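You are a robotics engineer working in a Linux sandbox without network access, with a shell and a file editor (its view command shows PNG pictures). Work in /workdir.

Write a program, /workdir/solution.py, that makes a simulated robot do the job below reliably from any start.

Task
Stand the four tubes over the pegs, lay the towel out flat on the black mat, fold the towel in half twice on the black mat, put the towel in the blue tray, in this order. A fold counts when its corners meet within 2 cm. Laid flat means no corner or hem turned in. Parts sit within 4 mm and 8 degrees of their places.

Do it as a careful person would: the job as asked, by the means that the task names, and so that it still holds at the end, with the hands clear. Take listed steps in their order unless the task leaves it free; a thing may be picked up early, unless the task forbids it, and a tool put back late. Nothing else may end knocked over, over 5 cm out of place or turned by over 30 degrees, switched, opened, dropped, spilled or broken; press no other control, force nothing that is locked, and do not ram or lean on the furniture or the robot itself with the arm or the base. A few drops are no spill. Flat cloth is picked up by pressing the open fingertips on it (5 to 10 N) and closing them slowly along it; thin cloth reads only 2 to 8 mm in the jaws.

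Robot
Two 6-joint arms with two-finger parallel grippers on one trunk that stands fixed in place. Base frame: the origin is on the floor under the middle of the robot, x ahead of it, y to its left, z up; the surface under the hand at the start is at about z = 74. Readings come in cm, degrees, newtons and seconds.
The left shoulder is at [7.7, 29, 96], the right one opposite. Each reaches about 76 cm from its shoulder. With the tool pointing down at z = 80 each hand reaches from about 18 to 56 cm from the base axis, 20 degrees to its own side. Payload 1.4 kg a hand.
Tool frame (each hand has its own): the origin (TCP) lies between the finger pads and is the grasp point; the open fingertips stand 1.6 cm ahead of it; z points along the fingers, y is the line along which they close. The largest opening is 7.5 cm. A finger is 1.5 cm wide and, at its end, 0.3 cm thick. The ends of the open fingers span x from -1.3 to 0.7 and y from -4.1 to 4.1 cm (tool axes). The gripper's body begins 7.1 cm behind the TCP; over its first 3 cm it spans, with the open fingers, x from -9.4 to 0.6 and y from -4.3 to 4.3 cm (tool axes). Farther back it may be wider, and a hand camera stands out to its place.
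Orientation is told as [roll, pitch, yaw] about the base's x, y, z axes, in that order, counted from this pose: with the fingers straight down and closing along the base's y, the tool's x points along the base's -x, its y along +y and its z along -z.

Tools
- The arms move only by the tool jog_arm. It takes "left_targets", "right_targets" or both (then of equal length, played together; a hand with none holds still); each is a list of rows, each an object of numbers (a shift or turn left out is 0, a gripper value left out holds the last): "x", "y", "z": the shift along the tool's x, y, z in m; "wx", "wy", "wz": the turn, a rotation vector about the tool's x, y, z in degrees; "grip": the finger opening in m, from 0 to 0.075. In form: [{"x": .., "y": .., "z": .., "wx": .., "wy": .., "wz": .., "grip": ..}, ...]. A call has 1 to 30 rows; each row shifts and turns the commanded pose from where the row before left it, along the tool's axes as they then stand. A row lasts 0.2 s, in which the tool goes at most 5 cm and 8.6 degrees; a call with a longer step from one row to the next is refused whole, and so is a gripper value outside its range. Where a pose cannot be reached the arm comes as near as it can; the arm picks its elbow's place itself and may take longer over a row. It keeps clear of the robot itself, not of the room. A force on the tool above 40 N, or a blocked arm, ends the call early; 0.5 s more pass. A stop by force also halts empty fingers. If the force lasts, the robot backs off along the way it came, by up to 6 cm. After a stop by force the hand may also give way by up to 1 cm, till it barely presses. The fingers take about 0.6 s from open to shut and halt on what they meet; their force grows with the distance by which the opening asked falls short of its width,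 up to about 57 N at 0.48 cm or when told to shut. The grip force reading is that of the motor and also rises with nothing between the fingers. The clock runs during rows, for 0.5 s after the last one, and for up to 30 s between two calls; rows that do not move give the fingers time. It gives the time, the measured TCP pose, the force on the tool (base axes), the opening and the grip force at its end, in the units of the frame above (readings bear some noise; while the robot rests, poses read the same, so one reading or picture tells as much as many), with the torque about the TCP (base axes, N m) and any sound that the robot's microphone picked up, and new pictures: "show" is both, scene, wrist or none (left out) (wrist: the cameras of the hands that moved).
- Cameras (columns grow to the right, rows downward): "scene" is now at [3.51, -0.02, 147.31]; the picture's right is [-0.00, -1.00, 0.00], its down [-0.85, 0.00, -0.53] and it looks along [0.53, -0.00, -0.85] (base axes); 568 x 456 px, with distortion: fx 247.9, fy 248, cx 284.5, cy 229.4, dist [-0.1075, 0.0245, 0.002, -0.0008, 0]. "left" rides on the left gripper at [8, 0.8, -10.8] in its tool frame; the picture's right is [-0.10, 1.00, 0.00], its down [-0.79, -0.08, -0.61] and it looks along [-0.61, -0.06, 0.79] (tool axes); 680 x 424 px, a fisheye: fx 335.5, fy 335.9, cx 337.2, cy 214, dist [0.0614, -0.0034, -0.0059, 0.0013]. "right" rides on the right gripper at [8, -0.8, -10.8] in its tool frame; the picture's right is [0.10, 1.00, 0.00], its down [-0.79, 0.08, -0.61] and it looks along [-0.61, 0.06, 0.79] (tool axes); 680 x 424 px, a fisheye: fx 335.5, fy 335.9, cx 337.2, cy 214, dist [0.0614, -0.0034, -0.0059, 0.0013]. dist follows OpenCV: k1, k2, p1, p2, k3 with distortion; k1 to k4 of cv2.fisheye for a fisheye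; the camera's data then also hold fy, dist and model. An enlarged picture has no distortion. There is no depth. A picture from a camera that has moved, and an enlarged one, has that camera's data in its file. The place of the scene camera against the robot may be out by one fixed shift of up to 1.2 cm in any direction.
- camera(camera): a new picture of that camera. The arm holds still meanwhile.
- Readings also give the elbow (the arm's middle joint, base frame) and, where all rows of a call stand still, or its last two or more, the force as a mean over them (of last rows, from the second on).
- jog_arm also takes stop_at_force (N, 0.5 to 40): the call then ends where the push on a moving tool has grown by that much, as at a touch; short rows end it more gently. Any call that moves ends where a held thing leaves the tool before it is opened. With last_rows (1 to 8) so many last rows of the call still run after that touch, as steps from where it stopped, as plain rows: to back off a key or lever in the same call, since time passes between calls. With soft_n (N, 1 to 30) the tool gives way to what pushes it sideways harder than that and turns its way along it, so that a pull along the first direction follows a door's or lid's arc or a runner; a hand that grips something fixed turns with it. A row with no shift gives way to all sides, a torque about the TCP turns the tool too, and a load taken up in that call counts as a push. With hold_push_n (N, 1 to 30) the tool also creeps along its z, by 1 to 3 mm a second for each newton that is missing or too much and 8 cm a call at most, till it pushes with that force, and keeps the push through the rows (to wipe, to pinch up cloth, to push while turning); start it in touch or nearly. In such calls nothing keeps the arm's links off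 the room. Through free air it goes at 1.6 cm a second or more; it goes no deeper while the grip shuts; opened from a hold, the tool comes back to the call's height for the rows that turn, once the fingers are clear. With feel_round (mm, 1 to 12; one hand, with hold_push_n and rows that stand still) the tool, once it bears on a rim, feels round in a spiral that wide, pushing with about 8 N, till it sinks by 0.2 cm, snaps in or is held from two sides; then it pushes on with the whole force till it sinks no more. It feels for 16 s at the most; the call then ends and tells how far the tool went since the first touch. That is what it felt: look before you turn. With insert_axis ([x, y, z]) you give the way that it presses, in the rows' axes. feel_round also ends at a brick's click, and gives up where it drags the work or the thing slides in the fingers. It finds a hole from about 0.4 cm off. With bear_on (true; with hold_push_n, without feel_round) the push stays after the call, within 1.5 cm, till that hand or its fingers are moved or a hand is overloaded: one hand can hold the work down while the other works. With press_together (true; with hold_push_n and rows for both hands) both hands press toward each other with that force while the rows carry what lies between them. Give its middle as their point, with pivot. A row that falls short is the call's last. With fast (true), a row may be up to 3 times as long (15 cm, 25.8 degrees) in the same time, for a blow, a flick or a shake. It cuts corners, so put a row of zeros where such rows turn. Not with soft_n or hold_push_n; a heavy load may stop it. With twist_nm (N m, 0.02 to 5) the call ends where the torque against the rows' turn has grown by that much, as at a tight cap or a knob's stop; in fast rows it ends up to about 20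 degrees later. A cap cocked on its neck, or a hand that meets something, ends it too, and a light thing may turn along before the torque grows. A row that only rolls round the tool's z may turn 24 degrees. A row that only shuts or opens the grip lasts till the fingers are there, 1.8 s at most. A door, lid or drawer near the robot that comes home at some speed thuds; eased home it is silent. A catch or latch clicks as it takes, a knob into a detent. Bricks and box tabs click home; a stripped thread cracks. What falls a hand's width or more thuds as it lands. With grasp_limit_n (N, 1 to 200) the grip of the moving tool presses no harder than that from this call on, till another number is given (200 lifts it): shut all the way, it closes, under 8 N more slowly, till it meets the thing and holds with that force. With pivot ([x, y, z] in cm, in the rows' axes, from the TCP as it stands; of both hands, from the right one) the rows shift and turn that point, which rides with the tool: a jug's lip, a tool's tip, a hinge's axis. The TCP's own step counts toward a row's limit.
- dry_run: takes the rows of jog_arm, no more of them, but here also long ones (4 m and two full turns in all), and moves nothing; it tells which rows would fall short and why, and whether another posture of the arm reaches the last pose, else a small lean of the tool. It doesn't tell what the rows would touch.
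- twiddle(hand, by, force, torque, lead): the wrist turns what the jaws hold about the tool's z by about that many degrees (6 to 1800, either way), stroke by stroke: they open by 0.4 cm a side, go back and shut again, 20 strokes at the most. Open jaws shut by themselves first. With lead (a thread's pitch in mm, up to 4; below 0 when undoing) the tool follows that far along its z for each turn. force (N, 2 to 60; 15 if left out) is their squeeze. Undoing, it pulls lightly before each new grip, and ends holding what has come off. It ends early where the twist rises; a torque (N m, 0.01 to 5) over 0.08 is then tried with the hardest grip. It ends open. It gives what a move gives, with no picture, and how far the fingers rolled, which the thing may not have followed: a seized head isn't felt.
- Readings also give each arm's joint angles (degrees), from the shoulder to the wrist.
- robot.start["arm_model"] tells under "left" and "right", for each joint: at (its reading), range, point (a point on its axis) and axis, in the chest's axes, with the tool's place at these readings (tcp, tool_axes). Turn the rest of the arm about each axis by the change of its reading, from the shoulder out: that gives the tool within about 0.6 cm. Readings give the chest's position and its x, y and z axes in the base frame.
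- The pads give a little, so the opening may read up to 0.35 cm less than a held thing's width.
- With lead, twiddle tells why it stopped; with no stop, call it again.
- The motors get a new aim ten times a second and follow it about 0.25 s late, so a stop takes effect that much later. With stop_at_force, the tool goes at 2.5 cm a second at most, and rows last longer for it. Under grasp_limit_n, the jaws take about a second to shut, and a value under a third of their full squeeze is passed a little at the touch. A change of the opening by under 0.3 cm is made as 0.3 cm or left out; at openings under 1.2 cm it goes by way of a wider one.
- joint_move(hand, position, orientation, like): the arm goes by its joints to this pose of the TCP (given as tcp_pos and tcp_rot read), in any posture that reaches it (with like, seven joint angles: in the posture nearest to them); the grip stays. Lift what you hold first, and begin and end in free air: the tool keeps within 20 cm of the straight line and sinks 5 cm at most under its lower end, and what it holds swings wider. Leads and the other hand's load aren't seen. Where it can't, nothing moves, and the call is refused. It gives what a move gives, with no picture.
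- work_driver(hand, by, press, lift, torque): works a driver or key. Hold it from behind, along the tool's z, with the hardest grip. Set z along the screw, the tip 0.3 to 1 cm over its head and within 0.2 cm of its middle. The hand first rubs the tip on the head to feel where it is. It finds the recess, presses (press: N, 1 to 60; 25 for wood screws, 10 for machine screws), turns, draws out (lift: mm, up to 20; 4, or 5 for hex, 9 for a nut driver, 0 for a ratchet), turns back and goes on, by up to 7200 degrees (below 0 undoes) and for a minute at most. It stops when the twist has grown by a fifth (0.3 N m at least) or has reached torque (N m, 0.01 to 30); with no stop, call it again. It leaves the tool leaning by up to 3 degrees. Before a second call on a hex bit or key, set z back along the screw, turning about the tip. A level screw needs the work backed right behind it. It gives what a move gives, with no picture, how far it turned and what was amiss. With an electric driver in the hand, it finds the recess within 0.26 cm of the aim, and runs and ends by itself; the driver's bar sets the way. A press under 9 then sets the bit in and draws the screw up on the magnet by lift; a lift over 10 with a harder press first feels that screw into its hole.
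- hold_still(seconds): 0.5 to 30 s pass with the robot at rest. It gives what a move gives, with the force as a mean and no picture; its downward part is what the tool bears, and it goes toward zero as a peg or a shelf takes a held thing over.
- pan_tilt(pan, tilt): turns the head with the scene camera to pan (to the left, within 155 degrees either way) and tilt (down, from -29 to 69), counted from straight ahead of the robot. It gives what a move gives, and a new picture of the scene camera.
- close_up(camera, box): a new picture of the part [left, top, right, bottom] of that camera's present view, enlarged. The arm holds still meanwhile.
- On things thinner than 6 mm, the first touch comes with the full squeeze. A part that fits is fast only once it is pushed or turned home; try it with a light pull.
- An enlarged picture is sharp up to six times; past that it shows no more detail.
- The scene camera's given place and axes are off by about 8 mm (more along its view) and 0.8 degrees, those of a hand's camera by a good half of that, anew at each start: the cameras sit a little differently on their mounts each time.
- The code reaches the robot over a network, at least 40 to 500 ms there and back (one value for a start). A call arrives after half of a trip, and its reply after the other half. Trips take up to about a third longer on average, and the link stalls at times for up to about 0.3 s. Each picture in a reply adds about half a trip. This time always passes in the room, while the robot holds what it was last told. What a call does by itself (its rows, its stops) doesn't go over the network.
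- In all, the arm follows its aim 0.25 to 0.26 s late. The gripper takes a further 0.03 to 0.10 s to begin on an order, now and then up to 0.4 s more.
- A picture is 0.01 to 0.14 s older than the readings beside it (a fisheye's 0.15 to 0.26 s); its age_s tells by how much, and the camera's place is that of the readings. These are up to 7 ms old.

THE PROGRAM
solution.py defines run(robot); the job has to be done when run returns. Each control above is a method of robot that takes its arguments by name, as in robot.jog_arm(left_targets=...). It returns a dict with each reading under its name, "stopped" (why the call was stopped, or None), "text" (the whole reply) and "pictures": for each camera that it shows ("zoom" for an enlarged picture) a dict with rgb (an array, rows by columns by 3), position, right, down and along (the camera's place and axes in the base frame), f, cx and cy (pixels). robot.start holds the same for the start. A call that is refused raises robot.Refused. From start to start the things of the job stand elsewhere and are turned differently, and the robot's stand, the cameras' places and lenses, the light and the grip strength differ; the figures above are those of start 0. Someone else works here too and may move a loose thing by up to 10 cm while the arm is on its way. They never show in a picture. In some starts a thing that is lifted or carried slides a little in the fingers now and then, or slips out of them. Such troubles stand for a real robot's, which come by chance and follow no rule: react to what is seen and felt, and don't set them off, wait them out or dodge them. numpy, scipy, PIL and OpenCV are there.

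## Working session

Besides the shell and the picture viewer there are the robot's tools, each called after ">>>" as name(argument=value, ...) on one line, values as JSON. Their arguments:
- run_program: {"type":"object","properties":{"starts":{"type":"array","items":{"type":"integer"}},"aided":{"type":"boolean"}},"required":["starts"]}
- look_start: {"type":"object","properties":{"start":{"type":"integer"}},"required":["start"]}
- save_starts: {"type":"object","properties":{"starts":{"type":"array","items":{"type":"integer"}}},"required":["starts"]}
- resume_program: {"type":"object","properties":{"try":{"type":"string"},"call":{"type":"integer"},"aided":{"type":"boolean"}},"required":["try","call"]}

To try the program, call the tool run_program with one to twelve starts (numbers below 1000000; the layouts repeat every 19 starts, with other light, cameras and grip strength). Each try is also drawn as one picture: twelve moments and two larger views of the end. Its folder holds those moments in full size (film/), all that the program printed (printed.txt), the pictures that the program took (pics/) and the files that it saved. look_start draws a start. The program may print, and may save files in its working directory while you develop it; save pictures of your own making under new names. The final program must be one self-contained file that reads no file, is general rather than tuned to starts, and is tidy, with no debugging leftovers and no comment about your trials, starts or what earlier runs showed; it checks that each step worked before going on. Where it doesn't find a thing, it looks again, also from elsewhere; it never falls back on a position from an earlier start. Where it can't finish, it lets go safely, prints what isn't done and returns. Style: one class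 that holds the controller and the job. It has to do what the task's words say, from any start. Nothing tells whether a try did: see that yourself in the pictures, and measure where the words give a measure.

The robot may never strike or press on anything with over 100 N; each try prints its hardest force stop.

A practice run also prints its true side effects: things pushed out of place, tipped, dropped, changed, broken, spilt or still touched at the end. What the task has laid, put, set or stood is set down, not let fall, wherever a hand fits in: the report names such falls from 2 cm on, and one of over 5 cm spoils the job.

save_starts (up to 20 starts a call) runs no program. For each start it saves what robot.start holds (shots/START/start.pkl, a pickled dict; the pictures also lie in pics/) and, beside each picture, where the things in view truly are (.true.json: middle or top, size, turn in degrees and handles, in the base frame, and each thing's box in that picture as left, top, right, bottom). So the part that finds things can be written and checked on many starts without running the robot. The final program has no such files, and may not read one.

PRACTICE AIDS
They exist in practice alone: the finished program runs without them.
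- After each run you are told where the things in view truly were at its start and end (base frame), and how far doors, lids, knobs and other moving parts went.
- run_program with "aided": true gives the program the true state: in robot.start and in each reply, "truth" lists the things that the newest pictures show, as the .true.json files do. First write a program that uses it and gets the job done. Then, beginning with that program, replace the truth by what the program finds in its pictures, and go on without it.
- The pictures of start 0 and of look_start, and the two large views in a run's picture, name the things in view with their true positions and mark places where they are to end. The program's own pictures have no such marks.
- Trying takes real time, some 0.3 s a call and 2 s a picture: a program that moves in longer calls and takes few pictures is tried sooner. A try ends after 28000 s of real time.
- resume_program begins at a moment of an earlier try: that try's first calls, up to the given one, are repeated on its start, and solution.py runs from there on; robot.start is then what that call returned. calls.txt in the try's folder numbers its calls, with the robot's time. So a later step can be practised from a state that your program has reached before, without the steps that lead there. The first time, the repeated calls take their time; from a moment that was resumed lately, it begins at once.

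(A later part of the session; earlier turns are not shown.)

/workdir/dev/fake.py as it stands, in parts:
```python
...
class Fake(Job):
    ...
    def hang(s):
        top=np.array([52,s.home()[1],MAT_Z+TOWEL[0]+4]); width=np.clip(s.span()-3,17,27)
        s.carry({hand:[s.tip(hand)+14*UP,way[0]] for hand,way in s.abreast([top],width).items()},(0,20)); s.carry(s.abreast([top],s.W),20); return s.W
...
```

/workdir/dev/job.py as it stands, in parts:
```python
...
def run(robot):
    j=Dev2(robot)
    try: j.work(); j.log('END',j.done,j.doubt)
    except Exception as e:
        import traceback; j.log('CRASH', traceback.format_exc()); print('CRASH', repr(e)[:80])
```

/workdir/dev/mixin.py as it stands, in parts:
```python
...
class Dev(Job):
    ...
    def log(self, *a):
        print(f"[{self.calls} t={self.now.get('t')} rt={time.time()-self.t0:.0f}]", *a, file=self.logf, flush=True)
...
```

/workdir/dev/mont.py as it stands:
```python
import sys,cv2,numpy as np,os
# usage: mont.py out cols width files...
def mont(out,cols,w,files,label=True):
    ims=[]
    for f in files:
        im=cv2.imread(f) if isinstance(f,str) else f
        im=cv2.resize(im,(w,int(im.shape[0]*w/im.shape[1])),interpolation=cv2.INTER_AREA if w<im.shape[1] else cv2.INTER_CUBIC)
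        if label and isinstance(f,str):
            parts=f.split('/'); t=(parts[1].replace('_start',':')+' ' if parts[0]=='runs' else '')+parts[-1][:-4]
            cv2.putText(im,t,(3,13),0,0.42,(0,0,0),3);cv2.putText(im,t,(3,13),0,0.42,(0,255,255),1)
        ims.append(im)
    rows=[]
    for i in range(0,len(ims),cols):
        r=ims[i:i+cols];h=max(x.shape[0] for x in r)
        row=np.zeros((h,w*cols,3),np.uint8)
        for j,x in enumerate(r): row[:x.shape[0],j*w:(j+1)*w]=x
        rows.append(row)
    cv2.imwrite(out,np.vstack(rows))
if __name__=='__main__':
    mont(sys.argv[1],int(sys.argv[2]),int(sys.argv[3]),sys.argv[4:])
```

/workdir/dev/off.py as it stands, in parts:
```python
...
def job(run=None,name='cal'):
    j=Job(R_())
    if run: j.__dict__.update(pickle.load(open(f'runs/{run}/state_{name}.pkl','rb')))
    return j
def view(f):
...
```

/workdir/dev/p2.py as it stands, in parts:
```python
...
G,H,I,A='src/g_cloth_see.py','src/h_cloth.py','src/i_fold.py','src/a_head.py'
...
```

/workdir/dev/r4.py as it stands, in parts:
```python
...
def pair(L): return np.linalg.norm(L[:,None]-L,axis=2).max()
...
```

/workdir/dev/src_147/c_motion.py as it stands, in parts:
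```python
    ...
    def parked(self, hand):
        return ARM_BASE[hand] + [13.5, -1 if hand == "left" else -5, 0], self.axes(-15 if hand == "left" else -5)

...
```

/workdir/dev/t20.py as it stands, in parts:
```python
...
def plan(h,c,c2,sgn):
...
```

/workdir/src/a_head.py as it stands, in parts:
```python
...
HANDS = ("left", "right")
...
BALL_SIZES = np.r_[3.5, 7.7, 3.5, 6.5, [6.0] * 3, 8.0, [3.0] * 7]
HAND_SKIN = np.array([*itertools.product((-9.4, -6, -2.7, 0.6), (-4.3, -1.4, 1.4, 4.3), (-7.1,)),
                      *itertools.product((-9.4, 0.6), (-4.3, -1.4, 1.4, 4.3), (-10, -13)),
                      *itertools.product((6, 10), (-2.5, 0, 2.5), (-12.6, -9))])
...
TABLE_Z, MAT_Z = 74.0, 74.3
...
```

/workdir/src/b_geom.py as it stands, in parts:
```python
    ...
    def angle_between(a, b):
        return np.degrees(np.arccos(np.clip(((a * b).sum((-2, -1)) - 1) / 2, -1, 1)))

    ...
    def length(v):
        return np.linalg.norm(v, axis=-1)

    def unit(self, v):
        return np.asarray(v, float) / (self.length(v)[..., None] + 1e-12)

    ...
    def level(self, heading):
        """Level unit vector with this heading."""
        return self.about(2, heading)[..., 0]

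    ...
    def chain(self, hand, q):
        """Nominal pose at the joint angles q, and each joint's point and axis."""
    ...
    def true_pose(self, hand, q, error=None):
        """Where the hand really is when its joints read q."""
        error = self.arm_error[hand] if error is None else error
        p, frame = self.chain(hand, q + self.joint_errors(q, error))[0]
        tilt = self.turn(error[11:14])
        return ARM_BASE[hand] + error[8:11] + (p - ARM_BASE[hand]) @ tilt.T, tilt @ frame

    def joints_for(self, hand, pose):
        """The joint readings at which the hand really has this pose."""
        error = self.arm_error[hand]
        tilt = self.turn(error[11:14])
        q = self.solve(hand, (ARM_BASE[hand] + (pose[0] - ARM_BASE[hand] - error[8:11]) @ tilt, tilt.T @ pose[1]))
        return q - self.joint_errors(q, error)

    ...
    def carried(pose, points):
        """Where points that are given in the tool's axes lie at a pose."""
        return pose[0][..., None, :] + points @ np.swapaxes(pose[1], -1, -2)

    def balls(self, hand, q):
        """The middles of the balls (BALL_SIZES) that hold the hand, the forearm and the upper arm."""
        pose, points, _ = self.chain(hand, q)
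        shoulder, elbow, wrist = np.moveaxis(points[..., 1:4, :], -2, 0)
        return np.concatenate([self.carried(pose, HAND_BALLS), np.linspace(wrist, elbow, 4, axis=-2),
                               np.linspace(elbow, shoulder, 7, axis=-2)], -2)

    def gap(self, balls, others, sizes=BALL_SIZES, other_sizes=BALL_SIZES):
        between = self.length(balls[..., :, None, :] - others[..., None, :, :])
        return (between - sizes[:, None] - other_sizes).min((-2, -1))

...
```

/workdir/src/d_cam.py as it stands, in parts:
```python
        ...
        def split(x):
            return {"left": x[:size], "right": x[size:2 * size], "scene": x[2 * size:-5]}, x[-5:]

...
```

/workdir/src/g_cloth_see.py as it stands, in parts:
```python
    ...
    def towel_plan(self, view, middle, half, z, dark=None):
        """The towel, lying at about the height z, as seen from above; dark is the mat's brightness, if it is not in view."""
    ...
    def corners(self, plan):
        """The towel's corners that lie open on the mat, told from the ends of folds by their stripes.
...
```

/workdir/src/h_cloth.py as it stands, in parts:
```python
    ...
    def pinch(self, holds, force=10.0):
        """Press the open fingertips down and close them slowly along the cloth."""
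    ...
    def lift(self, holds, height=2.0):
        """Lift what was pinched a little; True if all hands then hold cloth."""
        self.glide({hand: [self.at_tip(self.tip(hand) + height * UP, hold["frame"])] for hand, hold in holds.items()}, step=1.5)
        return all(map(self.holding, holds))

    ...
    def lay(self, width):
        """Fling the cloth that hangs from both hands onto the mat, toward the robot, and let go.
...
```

```bash
cd /workdir && cat /tmp/smoke.py; cat dev/fake.py | head -60; grep -B7 'BLOCKED.*other arm' runs/148_start170/log.txt | cut -c1-400
```

```text
import sys; sys.path.insert(0,'/workdir/dev')
from off import *
src=open('dev/mixin.py').read()+open('dev/job.py').read(); exec(src)
os.makedirs('/tmp/smoke/148_start159',exist_ok=True); os.chdir('/tmp/smoke/148_start159')
D='/workdir/runs/147_start157/'
class F(Dev2):
    def joints(s,h): return s.goal[h]
    def call(s,*a,**k): s.now['t']+=1; return {}
    def send(s,aims,grips=None,*a,**k):
        for h,g in (grips or {}).items(): s.now[h+'_width']=max(np.atleast_1d(g)[-1],0.35)
    def look(s,camera,box=None):
        n=s.pics.pop(0); v=view(D+'v/'+n+'.png'); s.last=n; s.now['truth']=v['truth']; print('look',camera,n); return v
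    def see_tubes(s): return dict(covered=4)
    def say(s,*a): pass
    def lies_flat(s,*a): return True
    def lay_anew(s,*a): return True
j=F(R_()); d=pickle.load(open(D+'state_flat0.pkl','rb')); d.pop('P'); d.pop('round'); j.__dict__.update(d); j.rims=j.mat[1]+j.mat[4]
for k,r in ((0,-1),(1,0)):
    j.round=r
    j.pics=['0507_scene_z','0507_scene_z', '0507_scene_z', '0521_scene_z', '0523_scene_z', '0547_scene_z', '0594_scene_z', '0608_scene_z', '0617_scene', '0630_left', '0636_scene_z', '0636_scene_z', '0636_scene_z', '0636_scene_z']
    j.do_towel(); j.put_down(); print(j.done)
print(open('log.txt').read()[:7000])
from off import *
import inspect
class Fake(Job):
    def __init__(s,run,name):
        super().__init__(R_()); s.__dict__.update(pickle.load(open(f'runs/{run}/state_{name}.pkl','rb'))); s.rec=[]; s.W=33
    def joints(s,h): return s.goal[h]
    def call(s,*a,**k): return {}
    def mark(s,*a,**k): pass
    def holding(s,h): return h in s.tabs
    def follow(s,paths,grips=None,fast=False,forces=None):
        who='/'.join(f.function for f in inspect.stack()[1:5][::-1])
        for h,p in paths.items():
            p=np.clip([s.goal[h],*p],JOINT_LOW+1,JOINT_HIGH-1); q=np.concatenate([np.linspace(a,b,8) for a,b in zip(p[:-1],p[1:])])
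            s.rec.append((who,h,q)); s.goal[h]=s.sent[h]=p[-1]
    def send(s,*a,**k): pass
    def hang(s):
        top=np.array([52,s.home()[1],MAT_Z+TOWEL[0]+4]); width=np.clip(s.span()-3,17,27)
        s.carry({hand:[s.tip(hand)+14*UP,way[0]] for hand,way in s.abreast([top],width).items()},(0,20)); s.carry(s.abreast([top],s.W),20); return s.W
    def clear(s,h,q):
        pose=s.true_pose(h,q); skin=np.concatenate([s.carried(pose,HAND_SKIN),s.carried(pose,FINGER_SKIN)],-2); balls=s.balls(h,q)
        a=np.min([np.maximum(s.length(skin[...,:2]-[x,y])-r,skin[...,2]-top).min(-1) for x,y,r,top in s.obstacles],0)
        b=np.min([(np.hypot(np.maximum(s.length(balls[...,:2]-[x,y])-r,0),np.maximum(balls[...,2]-top,0))-BALL_SIZES)[...,3:].min(-1) for x,y,r,top in s.obstacles],0)
        return a,b
    def report(s,lim=6):
        for who,h,q in s.rec:
            if h!='right': continue
            a,b=s.clear(h,q); i=a.argmin(); p,F=s.true_pose(h,q[i])
            if min(a.min(),b.min())<lim: print(f'  {who:50s} skin {a.min():.1f} arm {b.min():.1f} at',p,'z',F[:,2],'x',F[:,0],i/len(q))
if __name__=='__main__':
  for no,n,W in ((146,246,24.2),(149,244,25.2)):
    j=Fake(f'141_start{no}','tubes'); j.W=W; j.P={}
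    for h in HANDS: j.goal[h]=j.sent[h]=j.joints_for(h,j.parked(h))
    v=view(f'runs/141_start{no}/v/{n:04d}_scene_z.png'); middle, half = j.mat[:2] + [3, 0], j.mat[3:] + [6, 2.5]
    plan=j.towel_plan(v,middle,half,MAT_Z+0.3); plan['corners']=j.corners(plan)
    print(no,np.array(j.obstacles).round(1).tolist())
    holds=j.pair(plan,1.3,0); print({h:(x['tip'],x['frame'][:,2]) for h,x in holds.items()})
    j.pinch(holds); j.lift(holds); j.lay(j.hang()-0.3); j.report(12)
[289 t=452.5 rt=643] corners 730 [([54.5, -11.7], np.float64(1.0), np.float64(0.1)), ([28.9, 18.7], np.float64(2.0), np.float64(0.2)), ([29.9, -11.4], np.float64(2.1), np.float64(-0.2))]
[295 t=463.2 rt=653] ODD jog_arm {'stopped': 'stopped in row 5 (right hand): the held thing left the tool; the commanded pose is now the measured one', 'stopped in row 5 (right hand)': 'the held thing left the tool; the commanded pose is now the measured one'}
[299 t=472.3 rt=670] PINCH True room 3.2 at [29.26 17.34 74.3 ] left tip [29.95 17.46 76.67] err [-0.05 -0.05  0.15] z [ 0.02 -0.01 -1.  ] x [ 0.16  0.99 -0.01] F [-1.7 -0.9 -4. ] w 0.21 g 57.1
[299 t=472.3 rt=670] PINCH True room 4.5 at [ 30.9  -10.15  74.3 ] right tip [31.43 -9.9  76.53] err [0.18 0.21 0.17] z [ 0.03  0.01 -1.  ] x [ 0.11 -0.99 -0.01] F [-1.4  0.5 -3.4] w 0.21 g 56.6
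[303 t=480.7 rt=686] MARK hung 28.60879481489334
[307 t=488.6 rt=702] ODD jog_arm {'right hand out of reach, approached as far as the arm can': 'row 5 (row 5: the arm would meet the other arm; short by 1.3 cm and 3.0 degrees)'}
[310 t=491.1 rt=706] ODD jog_arm {'stopped': 'stopped in row 1 (left hand): the arm was blocked (forearm on the other arm); the commanded pose is now the measured one', 'stopped in row 1 (left hand)': 'the arm was blocked (forearm on the other arm); the commanded pose is now the measured one'}
[312 t=492.8 rt=709] BLOCKED stopped in row 1 (left hand): the arm was blocked (forearm on the other arm); the commanded pose is now the measured one
```

```bash
cd /workdir && cat > dev/t98.py <<'E'
from fake import *
import re
from multiprocessing import Pool
def one(r):
    out=[]; L=open(r+'/log.txt').read().split('\n'); run=r.split('/')[-1]
    for i,l in enumerate(L):
        if ' MARK hung' not in l: continue
        W=float(l.split()[-1]); pins=[x for x in L[max(i-5,0):i] if ' PINCH ' in x][-2:]
        shot=[x for x in L[:i] if ' shot ' in x and ' see ' in x][-1].split()[4]
        nxt=' '.join(itertools.takewhile(lambda x:' BENCH' not in x,L[i:i+12])); ev=sorted(set(re.findall(r'other arm|passed its limit',nxt)))
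        if len(sys.argv)>2 and not ev and i%7: continue
        j=Fake(run,'tubes'); j.W=W
        for h in HANDS: j.goal[h]=j.sent[h]=j.joints_for(h,j.parked(h))
        v=view(r+'/'+shot+'.png'); plan=j.towel_plan(v,j.mat[:2]+[3,0],j.mat[3:]+[6,2.5],MAT_Z+0.3); plan['corners']=j.corners(plan)
        want=[np.array(re.search(r'at \[(.*?)\]',p).group(1).split(),float) for p in pins]
        for k in range(12):
            holds=j.pair(plan,1.3+0.4*(k//8),k%4)
            if holds and all(j.length(holds[h]['tip']-w)<0.7 for h,w in zip(HANDS,want)): break
        else: out.append(f'{run} {shot} no match {ev}'); continue
        j.pinch(holds); j.lift(holds); j.lay(j.hang()-0.3); s=f'{run[-3:]} {shot[2:6]} W {W:.0f} {ev} '
        R=j.rec
        for (w,h,q),(w2,h2,q2) in zip(R[::2],R[1::2]):
            if len(q)!=len(q2): continue
            g=j.gap(j.balls(h,q),j.balls(h2,q2)); low=min(j.carried(j.true_pose(hh,qq),HAND_SKIN)[...,2].min() for hh,qq in((h,q),(h2,q2)))-TABLE_Z
            rot=max(j.angle_between(j.true_pose(hh,qq[0])[1],j.true_pose(hh,qq[-1])[1]) for hh,qq in((h,q),(h2,q2)))
            if 'lay' in w or 'let_go' in w or 'shed' in w or 'hang' in w: s+=f"|{[x for x in w.split('/') if x in('lay','hang','let_go','shed')][-1][:2]} {g.min():.1f}"+(f' z{low:.1f} r{rot:.0f}' if low<6 else '')
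        out.append(s)
    return out
if __name__=='__main__':
    for o in Pool(2).map(one,sorted(glob.glob('runs/'+sys.argv[1]))): print('\n'.join(o))
E
cd dev && time python3 t98.py '148*' few
```

```text
168 0307 W 23 [] |ha 2.0 z3.9 r62|ha 12.1|la 13.5|la 2.2|la 2.2 z4.3 r24|le 4.9 z3.2 r24|sh 3.4|sh 3.4
168 0620 W 16 [] |ha 2.5 z3.9 r39|ha 3.2|la 3.2|la 1.3|la 0.6 z3.9 r54|le 2.9 z2.8 r24|sh 2.0 z5.9 r31|sh 2.0
168 0670 W 22 [] |ha 2.2|ha 5.6|la 8.9|la 1.8|la 0.7 z5.1 r54|le 2.4 z4.0 r17|sh 2.4|sh 2.4
168 0809 W 31 [] |ha 12.1|ha 18.4|la 22.1|la 13.6 z4.5 r43|la 14.6 z2.3 r15|le 15.4 z1.9 r17|sh 11.4 z5.0 r41|sh 11.4
168 0985 W 32 [] |ha 12.2|ha 18.3|la 23.0|la 15.5 z2.8 r48|la 16.7 z2.8 r14|le 16.7 z1.9 r17|sh 12.5 z5.6 r39|sh 12.5
169 0294 W 31 [] |ha 12.2|ha 16.7|la 20.9|la 15.8 z3.6 r16|la 15.6 z3.5 r9|le 15.6 z2.4 r12|sh 10.9|sh 10.9
169 0385 W 31 [] |ha 12.3|ha 14.2|la 18.0|la 17.1 z3.8 r9|la 17.4 z3.6 r7|le 17.4 z2.5 r12|sh 10.5|sh 10.5
170 0289 W 29 ['other arm'] |ha 4.5|ha 6.2|la 9.9|la 6.1|la 3.6|le 3.6 z4.9 r21|sh 4.0|sh 9.7
170 0535 W 31 [] |ha 11.3|ha 18.2|la 20.1|la 15.1 z3.2 r17|la 15.3 z2.4 r12|le 13.8 z2.0 r24|sh 11.7 z5.1 r41|sh 11.7
171 0382 W 31 [] |ha 13.3|ha 13.3|la 17.5|la 16.5 z5.6 r8|la 16.9 z5.1 r6|le 16.9 z4.1 r12|sh 10.6|sh 10.6
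172 0553 W 32 [] |ha 7.1|ha 8.1|la 7.7|la 6.5|la 7.2|le 7.2|sh 10.1|sh 10.1
173 0467 W 31 ['passed its limit'] |ha 13.7|ha 13.7|la 17.8|la 16.9 z5.3 r13|la 17.4 z4.8 r6|le 17.4 z3.8 r12|sh 12.1|sh 12.1

175 0307 W 17 [] |ha 2.9|ha 6.8|la 6.7|la 5.9 z5.0 r44|la 6.3 z2.4 r17|le 4.5 z2.4 r21|sh 2.7|sh 2.7
175 0493 W 22 ['other arm'] |ha 2.0 z5.0 r173|ha 7.3|la 9.9|la 1.3 z2.5 r45|la 1.3 z2.5 r15|le 2.4 z3.0 r17|sh 2.6|sh 2.6
175 0645 W 31 ['passed its limit'] |ha 15.3|ha 15.3|la 19.5|la 18.5 z4.9 r14|la 19.0 z3.8 r10|le 19.1 z3.5 r24|sh 11.7|sh 11.7


178 0466 W 29 [] |ha 0.9 z5.0 r78|ha 7.9|la 18.3|la 14.4 z2.9 r34|la 14.8 z2.1 r21|le 14.8 z2.1 r17|sh 11.3 z4.1 r45|sh 11.3
178 1102 W 33 [] |ha 1.5 z3.9 r54|ha 3.8|la 17.5|la 16.6 z2.3 r19|la 14.7 z2.3 r16|le 14.7 z2.6 r17|sh 12.2|sh 12.2
178 1132 W 30 [] |ha 4.4|ha 5.0|la 8.6|la 4.2|la 5.1|le 5.1|sh 7.6|sh 9.4
178 1156 W 31 [] |ha 2.0|ha 6.2|la 11.8|la 5.3|la 6.2|le 6.2|sh 8.7|sh 10.4
179 0567 W 15 [] |ha 2.7|ha 9.9|la 8.9|la 8.2 z5.6 r49|la 6.5 z4.2 r15|le 4.7 z3.1 r17|sh 3.5|sh 3.5
179 0587 W 25 [] |ha 2.9 z3.9 r48|ha 3.7|la 8.8|la 4.4|la 4.4 z4.2 r10|le 2.3 z2.1 r24|sh 2.8 z5.2 r46|sh 2.8
179 0681 W 32 [] |ha 6.1|ha 6.5|la 10.7|la 5.1|la 6.3|le 5.0 z5.8 r21|sh 9.9|sh 11.1
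179 0873 W 28 ['other arm'] |ha 2.9|ha 3.7|la 7.7|la 4.2|la 5.2|le 5.1 z5.8 r21|sh 7.3|sh 7.4
179 0951 W 31 [] |ha 8.1|ha 9.6|la 13.3|la 7.6|la 7.0|le 7.0|sh 8.7|sh 10.8
179 1042 W 32 [] |ha 9.8|ha 11.2|la 16.0|la 10.4|la 9.7|le 9.7|sh 11.0|sh 11.8
real	1m6.237s
user	1m30.773s
sys	0m3.947s
```

```bash
cd /workdir/dev && python3 - <<'E'
s=open('t98.py').read()
s=s.replace("""            if 'lay' in w or""","""            B1,B2=j.balls(h,q),j.balls(h2,q2); G=j.length(B1[:,:,None]-B2[:,None])-BALL_SIZES[:,None]-BALL_SIZES; k=np.unravel_index(G.argmin(),G.shape); kk=j.length(B1[:,4]-B2[:,4]).argmin()
            if ('lay' in w or 'let_go' in w) and g.min()<7: s+=f"\\n     {w[-40:]} gap {g.min():.1f} balls {k[1]},{k[2]} wrists {j.length(B1[kk,4]-B2[kk,4]):.1f} q {q[kk].round()} {q2[kk].round()}"
            if 0 and 'lay' in w or 0 and""").replace("'let_go' in w or 'shed' in w or 'hang' in w:","0:").replace("and i%7:","and (i%7 or W>30.5):")
open('t99.py','w').write(s)
E
time python3 t99.py '148_start1[67][0589]' few
```

```text
168 0307 W 23 [] 
     lay/carry/lead_tips/glide gap 2.2 balls 1,1 wrists 20.2 q [-58.  32. 114.  31.  26.   5.] [ 26.  31. 109.  29.  14. -64.]
     lay/carry/lead_tips/glide gap 2.2 balls 1,1 wrists 20.2 q [-58.  32. 114.  31.  26.   5.] [ 26.  31. 109.  29.  14. -64.]
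     lay/let_go/lead_tips/glide gap 4.9 balls 1,1 wrists 26.6 q [-51.  28. 121.  22.   1.  27.] [ 20.  25. 138.  -9.  28. -78.]
     let_go/shed/lead_tips/glide gap 3.4 balls 1,1 wrists 21.4 q [-48.  17. 100.  59.  -2.  30.] [ 25.  17. 101.  61.  11. -79.]
     let_go/shed/park/sweep gap 3.4 balls 1,1 wrists 21.4 q [-48.  17. 100.  59.  -2.  30.] [ 25.  17. 101.  61.  11. -79.]
168 0620 W 16 [] 
     lay/carry/lead_tips/glide gap 3.2 balls 1,1 wrists 30.5 q [-25.  23.  49.  66.  -6.  64.] [ 26.  25.  54.  55.  19. -58.]
     lay/carry/lead_tips/glide gap 1.3 balls 1,1 wrists 26.7 q [-56.  18. 132.  -1.  23.  20.] [ 28.  35.  98.  39.  22. -70.]
     lay/carry/lead_tips/glide gap 0.6 balls 1,1 wrists 25.9 q [-58.  20. 136.  -8.  19.  19.] [ 30.  30. 114.  23.  18. -69.]
     lay/let_go/lead_tips/glide gap 2.9 balls 1,1 wrists 31.8 q [-53.  19. 142. -17.   4.  27.] [ 28.  27. 152. -41.  24. -87.]
     let_go/shed/lead_tips/glide gap 2.0 balls 1,1 wrists 24.6 q [-49.  12. 105.  49.  -9.  35.] [ 24.   9. 113.  52.  25. -98.]
     let_go/shed/park/sweep gap 2.0 balls 1,1 wrists 24.6 q [-49.  12. 105.  49.  -9.  35.] [ 24.   9. 113.  52.  25. -98.]
168 0670 W 22 [] 
     lay/carry/lead_tips/glide gap 1.8 balls 1,1 wrists 21.7 q [-53.  31. 108.  37.  26.   9.] [ 25.  43.  81.  58.  19. -80.]
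     lay/carry/lead_tips/glide gap 0.7 balls 1,1 wrists 19.7 q [-57.  30. 117.  25.  19.   8.] [ 29.  32. 110.  30.  12. -72.]
     lay/let_go/lead_tips/glide gap 2.4 balls 1,1 wrists 23.9 q [-52.  35. 111.  34.   1.  12.] [ 24.  23. 152. -30.  18. -79.]
     let_go/shed/lead_tips/glide gap 2.4 balls 1,1 wrists 21.1 q [-47.  19.  97.  60.  -2.  17.] [ 27.   6. 116.  46.  10. -81.]
     let_go/shed/park/sweep gap 2.4 balls 1,1 wrists 21.1 q [-47.  19.  97.  60.  -2.  17.] [ 27.   6. 116.  46.  10. -81.]

170 0289 W 29 ['other arm'] 
     lay/carry/lead_tips/glide gap 6.1 balls 1,1 wrists 26.5 q [-24.  26.  78.  48.  11.  66.] [ 27.  28.  75.  46.  -2. -65.]
     lay/carry/lead_tips/glide gap 3.6 balls 1,1 wrists 20.2 q [-47.  24. 139.   8.  26.  26.] [ 52.  23. 137.   3. -21. -29.]
     lay/let_go/lead_tips/glide gap 3.6 balls 1,1 wrists 16.4 q [-45.  30. 130.  27.  20.  20.] [ 49.  28. 127.  23. -13. -15.]
     let_go/shed/lead_tips/glide gap 4.0 balls 3,3 wrists 16.7 q [-46.  24. 130.  33.  20.  20.] [ 49.  22. 126.  30. -14. -15.]
175 0307 W 17 [] 
     lay/carry/lead_tips/glide gap 6.7 balls 1,1 wrists 34.2 q [-21.  28.  44.  71. -20.  62.] [ 22.  23.  52.  63.  22. -63.]
     lay/carry/lead_tips/glide gap 5.9 balls 1,1 wrists 33.2 q [-25.  20.  82.  39.  -3.  46.] [ 17.  45.  45.  59.  41. -95.]
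     lay/carry/lead_tips/glide gap 6.3 balls 1,1 wrists 33.3 q [-55.  27. 131.  -5.   5.  27.] [  10.   24.  149.  -18.   45. -108.]
     lay/let_go/lead_tips/glide gap 4.5 balls 1,1 wrists 29.9 q [-54.  32. 117.  20.  -3.  16.] [  12.   23.  162.  -36.   33. -104.]
     let_go/shed/lead_tips/glide gap 2.7 balls 1,1 wrists 22.1 q [-53.  35.  75.  74.  -0.  18.] [  11.   -6.  130.   43.   32. -110.]
     let_go/shed/park/sweep gap 2.7 balls 1,1 wrists 22.1 q [-53.  35.  75.  74.  -0.  18.] [  11.   -6.  130.   43.   32. -110.]
175 0493 W 22 ['other arm'] 
     lay/carry/lead_tips/glide gap 1.3 balls 3,1 wrists 17.5 q [-59.  62.  65.  77.  28.  -5.] [   3.   24.  144.  -13.   53. -107.]
     lay/carry/lead_tips/glide gap 1.3 balls 3,1 wrists 17.5 q [-59.  62.  65.  77.  28.  -5.] [   3.   24.  144.  -13.   53. -107.]
     lay/let_go/lead_tips/glide gap 2.4 balls 3,1 wrists 19.3 q [-60.  57.  77.  68.  14.  -6.] [  11.   23.  164.  -42.   25. -104.]
     let_go/shed/lead_tips/glide gap 2.6 balls 3,1 wrists 19.1 q [-49.  31.  81.  72.  -0.   6.] [ 24.  -2. 123.  48.   3. -99.]
     let_go/shed/park/sweep gap 2.6 balls 1,1 wrists 19.1 q [-49.  31.  81.  72.  -0.   6.] [ 24.  -2. 123.  48.   3. -99.]
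175 0645 W 31 ['passed its limit'] 
178 0466 W 29 [] 
178 1132 W 30 [] 
     lay/carry/lead_tips/glide gap 4.2 balls 1,1 wrists 23.5 q [-23.  27.  76.  46.  12.  70.] [ 30.  34.  64.  51. -15. -63.]
     lay/carry/lead_tips/glide gap 5.1 balls 1,1 wrists 25.2 q [-44.  16. 151. -11.  20.  50.] [ 54.  22. 139.  -3. -23. -40.]
     lay/let_go/lead_tips/glide gap 5.1 balls 1,1 wrists 23.8 q [-37.  14. 150.   0.  10.  42.] [ 52.  28. 128.  19. -19. -24.]
179 0567 W 15 [] 
     lay/carry/lead_tips/glide gap 6.5 balls 1,1 wrists 29.3 q [-43.  34. 113.  20.  -4. -62.] [ 14.  27. 131.   2.  32. -20.]
     lay/let_go/lead_tips/glide gap 4.7 balls 1,1 wrists 25.1 q [-46.  42. 100.  37.   1. -65.] [ 13.  28. 131.  -0.  32. -21.]
     let_go/shed/lead_tips/glide gap 3.5 balls 1,1 wrists 20.3 q [-47.  31.  81.  71.   0. -64.] [ 19.  11. 109.  52.  14. -20.]
     let_go/shed/park/sweep gap 3.5 balls 1,1 wrists 20.3 q [-47.  31.  81.  71.   0. -64.] [ 19.  11. 109.  52.  14. -20.]
179 0587 W 25 [] 
     lay/carry/lead_tips/glide gap 4.4 balls 1,1 wrists 20.8 q [-61.  43.  97.  47.  29.   5.] [  10.   18.  139.    1.   31. -106.]
     lay/carry/lead_tips/glide gap 4.4 balls 1,1 wrists 20.8 q [-61.  43.  97.  47.  29.   5.] [  10.   18.  139.    1.   31. -106.]
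     lay/let_go/lead_tips/glide gap 2.3 balls 3,1 wrists 17.5 q [-62.  58.  79.  63.  26.  -3.] [   7.   25.  153.  -28.   35. -109.]
     let_go/shed/lead_tips/glide gap 2.8 balls 1,1 wrists 17.3 q [-50.  29.  84.  70.   0.  16.] [ 24.  10. 110.  59.  -2. -90.]
     let_go/shed/park/sweep gap 2.8 balls 1,1 wrists 17.3 q [-50.  29.  84.  70.   0.  16.] [ 24.  10. 110.  59.  -2. -90.]
179 0873 W 28 ['other arm'] 
     lay/carry/lead_tips/glide gap 4.2 balls 1,1 wrists 24.1 q [-34.  22. 102.  36.  17.  62.] [ 31.  12. 114.  23.  -5. -64.]
     lay/carry/lead_tips/glide gap 5.2 balls 1,1 wrists 24.4 q [-49.  23. 139.   5.  21.  46.] [ 43.  16. 142.   4.  -3. -55.]
     lay/let_go/lead_tips/glide gap 5.1 balls 3,1 wrists 20.2 q [-49.  32. 126.  27.  20.  40.] [ 39.  19. 137.  15.   5. -59.]
real	0m28.004s
user	0m44.402s
sys	0m1.786s
```

```bash
cd /workdir/dev && cat > /tmp/k.py <<'E'
import sys; sys.path.insert(0,'/workdir/dev')
from off import *
j=job()
C=[('ok',[-58,32,114,31,26,5],[26,31,109,29,14,-64]),('ok',[-57,30,117,25,19,8],[29,32,110,30,12,-72]),('ok',[-47,19,97,60,-2,17],[27,6,116,46,10,-81]),
('BLK',[-47,24,139,8,26,26],[52,23,137,3,-21,-29]),('BLK',[-59,62,65,77,28,-5],[3,24,144,-13,53,-107]),('BLK',[-49,32,126,27,20,40],[39,19,137,15,5,-59]),
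('ok',[-44,16,151,-11,20,50],[54,22,139,-3,-23,-40]),('ok',[-37,14,150,0,10,42],[52,28,128,19,-19,-24]),('ok',[-47,31,81,71,0,-64],[19,11,109,52,14,-20]),('ok',[-61,43,97,47,29,5],[10,18,139,1,31,-106]),('ok',[-62,58,79,63,26,-3],[7,25,153,-28,35,-109]),('ok',[-50,29,84,70,0,16],[24,10,110,59,-2,-90])]
for t,a,b in C:
    a,b=np.array(a,float),np.array(b,float); A,B=j.balls('left',a),j.balls('right',b)
    def fore(h,q):
        _,P,S=j.chain(h,q); d=j.unit(P[3]-P[2]); n=np.cross(d,S[2]); c=np.radians(13.8); ax=np.cos(c)*d-np.sin(c)*n; up=np.cross(ax,S[2])
        return P[3]-np.linspace(-3,24.5,12)[:,None]*ax
    F1,F2=fore('left',a),fore('right',b); D=j.length(F1[:,None]-F2); k=np.unravel_index(D.argmin(),D.shape)
    print(t,[round(float(j.length(A[4]+f*j.level(a[0])-B[4]-f*j.level(b[0]))),1) for f in (0,3,5,8)],'tube',D.min().round(1),k,'elbows',j.length(A[7]-B[7]).round(1),A[4],B[4])
E
python3 /tmp/k.py
```

```text
ok [20.5, 18.8, 18.0, 17.6] tube 19.3 (np.int64(0), np.int64(1)) elbows 40.0 [ 24.37   0.6  101.43] [ 38.3  -14.24 103.72]
ok [19.5, 17.6, 16.7, 16.2] tube 18.2 (np.int64(0), np.int64(1)) elbows 39.9 [ 24.29   1.84 101.58] [ 37.31 -12.64 102.78]
ok [21.3, 17.8, 15.5, 12.2] tube 18.2 (np.int64(0), np.int64(0)) elbows 50.2 [ 30.04   4.22 115.61] [ 31.59 -16.96 114.36]
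BLK [20.6, 16.0, 13.0, 8.6] tube 19.1 (np.int64(0), np.int64(0)) elbows 41.0 [23.49 11.25 98.44] [22.21 -9.25 99.33]
BLK [17.3, 14.5, 12.7, 10.3] tube 15.3 (np.int64(0), np.int64(1)) elbows 39.4 [ 30.97 -11.56  98.44] [ 29.67 -28.76  97.4 ]
BLK [20.7, 16.6, 13.9, 9.9] tube 19.1 (np.int64(0), np.int64(0)) elbows 41.4 [26.16  6.81 97.92] [ 26.24 -13.61 101.02]
ok [25.0, 20.5, 17.5, 13.0] tube 23.8 (np.int64(0), np.int64(0)) elbows 43.9 [20.84 15.67 98.85] [21.01 -9.34 99.27]
ok [24.0, 19.8, 17.0, 12.8] tube 22.5 (np.int64(0), np.int64(0)) elbows 43.7 [22.7  17.42 99.72] [24.37 -6.49 99.37]
ok [20.2, 17.2, 15.2, 12.4] tube 17.5 (np.int64(0), np.int64(0)) elbows 46.6 [ 33.66   0.34 115.01] [ 35.55 -19.82 114.86]
ok [21.0, 18.5, 17.0, 15.1] tube 19.2 (np.int64(0), np.int64(0)) elbows 41.2 [ 25.56  -5.29 100.4 ] [ 30.87 -25.61 100.9 ]
ok [17.5, 14.4, 12.4, 9.8] tube 15.8 (np.int64(0), np.int64(0)) elbows 38.2 [ 27.35 -10.16  96.16] [ 25.86 -27.56  95.65]
ok [17.3, 14.0, 11.9, 9.1] tube 14.3 (np.int64(0), np.int64(0)) elbows 46.2 [ 31.52  -0.41 115.04] [ 34.14 -17.47 114.95]
```

```bash
cd /workdir && grep -h 'SLIDE fold2 gather\|PINCH' runs/148_start170/log.txt | awk '{t=substr($2,3)+0; if (t>1180 && t<1330) print}' | cut -c1-260; echo; for s in 169 170 171 172 173 174 175 176 177; do grep -h -A12 'SAVED fold2' runs/148_start$s/log.txt | grep 'SLIDE\|PINCH' | head -2 | cut -c1-250; done; grep -B3 -A1 'BLOCKED stopped in row 1 (left' runs/148_start179/log.txt | cut -c1-300
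```

```text
[688 t=1189.3 rt=1604] SLIDE fold2 gather left [35.  18.8 74.4] room 6.8 way [-0.  -1.8  0. ] went [ 0.1 -1.7  0. ] elbow 112
[689 t=1190.3 rt=1606] PINCH True room 6.8 at [34.96 18.8  74.36] left tip [35.02 17.11 75.3 ] err [0.02 0.05 0.1 ] z [-0.01 -0.07 -1.  ] x [-1.   -0.    0.01] F [ 0.1  0.3 -4.2] w 0.39 g 57.4
[751 t=1269.4 rt=1712] SLIDE fold2 gather left [35.5  2.8 74.8] room 6.8 way [-0.  -0.8  0. ] went [ 0.3 -0.8 -0.3] elbow 106
[752 t=1270.6 rt=1714] PINCH False room 6.8 at [35.49  2.81 74.75] left tip [35.8   2.27 76.35] err [ 0.04  0.27 -0.08] z [ 0.   -0.41 -0.91] x [-1. -0. -0.] F [-1.3 -1.4 -4.2] w 0.0 g 43.4
[769 t=1293.2 rt=1733] SLIDE fold2 gather left [35.5  2.3 74.8] room 6.8 way [-0.  -0.8  0. ] went [ 0.2 -0.5 -0.3] elbow 105
[770 t=1294.5 rt=1734] PINCH False room 6.8 at [35.49  2.31 74.75] left tip [35.65  2.05 76.25] err [ 0.    0.19 -0.15] z [-0.   -0.41 -0.91] x [-1. -0.  0.] F [ 0.3 -1.1 -3.7] w 0.0 g 44.0
[787 t=1317.1 rt=1752] SLIDE fold2 gather left [35.5  2.3 74.8] room 6.8 way [-0.  -0.8  0. ] went [ 0.5 -1.  -0.3] elbow 104
[788 t=1318.3 rt=1754] PINCH False room 6.8 at [35.49  2.31 74.75] left tip [35.89  1.39 76.23] err [-0.07  0.09 -0.19] z [-0.   -0.41 -0.91] x [-1. -0.  0.] F [ 1.  -0.2 -5. ] w 0.0 g 44.1

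[609 t=887.5 rt=1127] SLIDE fold2 gather left [37.5 -1.2 74.8] room 6.8 way [-0.  -0.8  0. ] went [-0.5 -0.9  0. ] elbow 98
[610 t=888.6 rt=1129] PINCH True room 6.8 at [37.51 -1.17 74.75] left tip [36.88 -1.96 76.42] err [-0.14  0.14 -0.38] z [ 0.   -0.42 -0.91] x [-1. -0.  0.] F [ 2.  -1.2 -4.2] w 0.29 g 59.2
[751 t=1269.4 rt=1712] SLIDE fold2 gather left [35.5  2.8 74.8] room 6.8 way [-0.  -0.8  0. ] went [ 0.3 -0.8 -0.3] elbow 106
[752 t=1270.6 rt=1714] PINCH False room 6.8 at [35.49  2.81 74.75] left tip [35.8   2.27 76.35] err [ 0.04  0.27 -0.08] z [ 0.   -0.41 -0.91] x [-1. -0. -0.] F [-1.3 -1.4 -4.2] w 0.0 g 43.4
[778 t=1270.8 rt=1634] SLIDE fold2 gather left [37.6 -1.6 74.8] room 6.8 way [-0.  -0.8  0. ] went [ 0.3 -1.3  0.5] elbow 91
[779 t=1272.0 rt=1636] PINCH True room 6.8 at [37.64 -1.61 74.75] left tip [37.95 -2.71 76.87] err [-0.01  0.16 -0.38] z [-0.01 -0.42 -0.91] x [-1.    0.01  0.01] F [ 0.2 -0.5 -4.2] w 0.35 g 12.9
[759 t=1166.5 rt=1516] SLIDE fold2 gather left [36.8 -5.6 74.8] room 6.8 way [-0.  -0.8  0. ] went [-0.  -1.1  0.6] elbow 88
[760 t=1167.7 rt=1518] PINCH True room 6.8 at [36.83 -5.64 74.75] left tip [36.83 -6.62 77.01] err [ 0.01  0.15 -0.32] z [-0.02 -0.41 -0.91] x [-1.    0.04  0.01] F [ 1.1  0.4 -6. ] w 0.32 g 9.7
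[693 t=1368.5 rt=1752] SLIDE fold2 gather left [38.5 -0.2 74.8] room 6.8 way [-0.  -0.8  0. ] went [ 0.4 -1.3  0.3] elbow 91
[694 t=1370.0 rt=1755] PINCH True room 6.8 at [38.53 -0.22 74.75] left tip [38.81 -1.51 76.92] err [-0.08  0.05 -0.16] z [-0.01 -0.42 -0.91] x [-1.    0.01  0.01] F [-1.4  1.9 -4.3] w 0.31 g 51.0
[486 t=783.4 rt=1083] SLIDE fold2 gather left [35.1 -1.  74.8] room 6.8 way [-0.  -0.8  0. ] went [ 0.1 -0.4  0.1] elbow 98
[487 t=785.2 rt=1086] PINCH True room 6.8 at [35.07 -0.99 74.75] left tip [35.05 -1.27 76.57] err [-0.07  0.17 -0.25] z [-0.01 -0.42 -0.91] x [-1.   -0.    0.01] F [ 0.7 -0.6 -4.9] w 0.32 g 54.0
[901 t=1629.6 rt=2850] SLIDE fold2 gather left [38.9  0.1 74.8] room 6.8 way [-0.  -0.8  0. ] went [ 0.4 -0.8  0.6] elbow 87
[902 t=1630.9 rt=2853] PINCH True room 6.8 at [38.94  0.14 74.75] left tip [39.28 -0.54 77.29] err [-0.01  0.16 -0.05] z [-0.   -0.42 -0.91] x [-1.   -0.01  0.  ] F [-0.9  0.8 -4.7] w 0.26 g 18.0
[543 t=1108.5 rt=1381] SLIDE fold2 gather left [34.4 -1.6 74.8] room 5.5 way [-0.  -0.8  0. ] went [ 0.5 -2.   0.6] elbow 103
[544 t=1110.1 rt=1384] PINCH True room 5.5 at [34.44 -1.58 74.75] left tip [34.76 -3.18 77.15] err [-0.14  0.34 -0.22] z [-0.01 -0.41 -0.91] x [-1.    0.01  0.01] F [-0.8  0.9 -4.5] w 0.27 g 55.0
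[488 t=864.9 rt=1052] SLIDE fold2 gather left [38.4 -0.1 74.8] room 6.8 way [-0.  -0.8  0. ] went [ 0.3 -1.   0.3] elbow 91
[489 t=866.3 rt=1056] PINCH True room 6.8 at [38.36 -0.05 74.75] left tip [38.49 -0.98 76.88] err [-0.13  0.07 -0.21] z [-0.02 -0.42 -0.91] x [-1.    0.02  0.01] F [-1.2  0.9 -3.3] w 0.23 g 6.9
[312 t=586.5 rt=716] corners 568 [([30.2, -17.1], np.float64(0.8), np.float64(0.3)), ([29.0, 16.8], np.float64(1.1), np.float64(0.4)), ([45.9, 10.4], np.float64(2.8), np.float64(0.6)), ([44.8, 18.4], np.float64(2.9), np.float64(1.4))]
[314 t=592.8 rt=726] ODD jog_arm {'stopped': 'stopped in row 1 (left hand): the held thing left the tool; the commanded pose is now the measured one', 'stopped in row 1 (left hand)': 'the held thing left the tool; the commanded pose is now the measured one'}
[315 t=593.9 rt=727] ODD joint_move {'stopped': 'stopped (left hand): the held thing left the tool; the commanded pose is now the measured one', 'stopped (left hand)': 'the held thing left the tool; the commanded pose is now the measured one'}
[315 t=593.9 rt=727] BLOCKED stopped in row 1 (left hand): the held thing left the tool; the commanded pose is now the measured one
[326 t=614.6 rt=747] BENCH 4 0 []
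```

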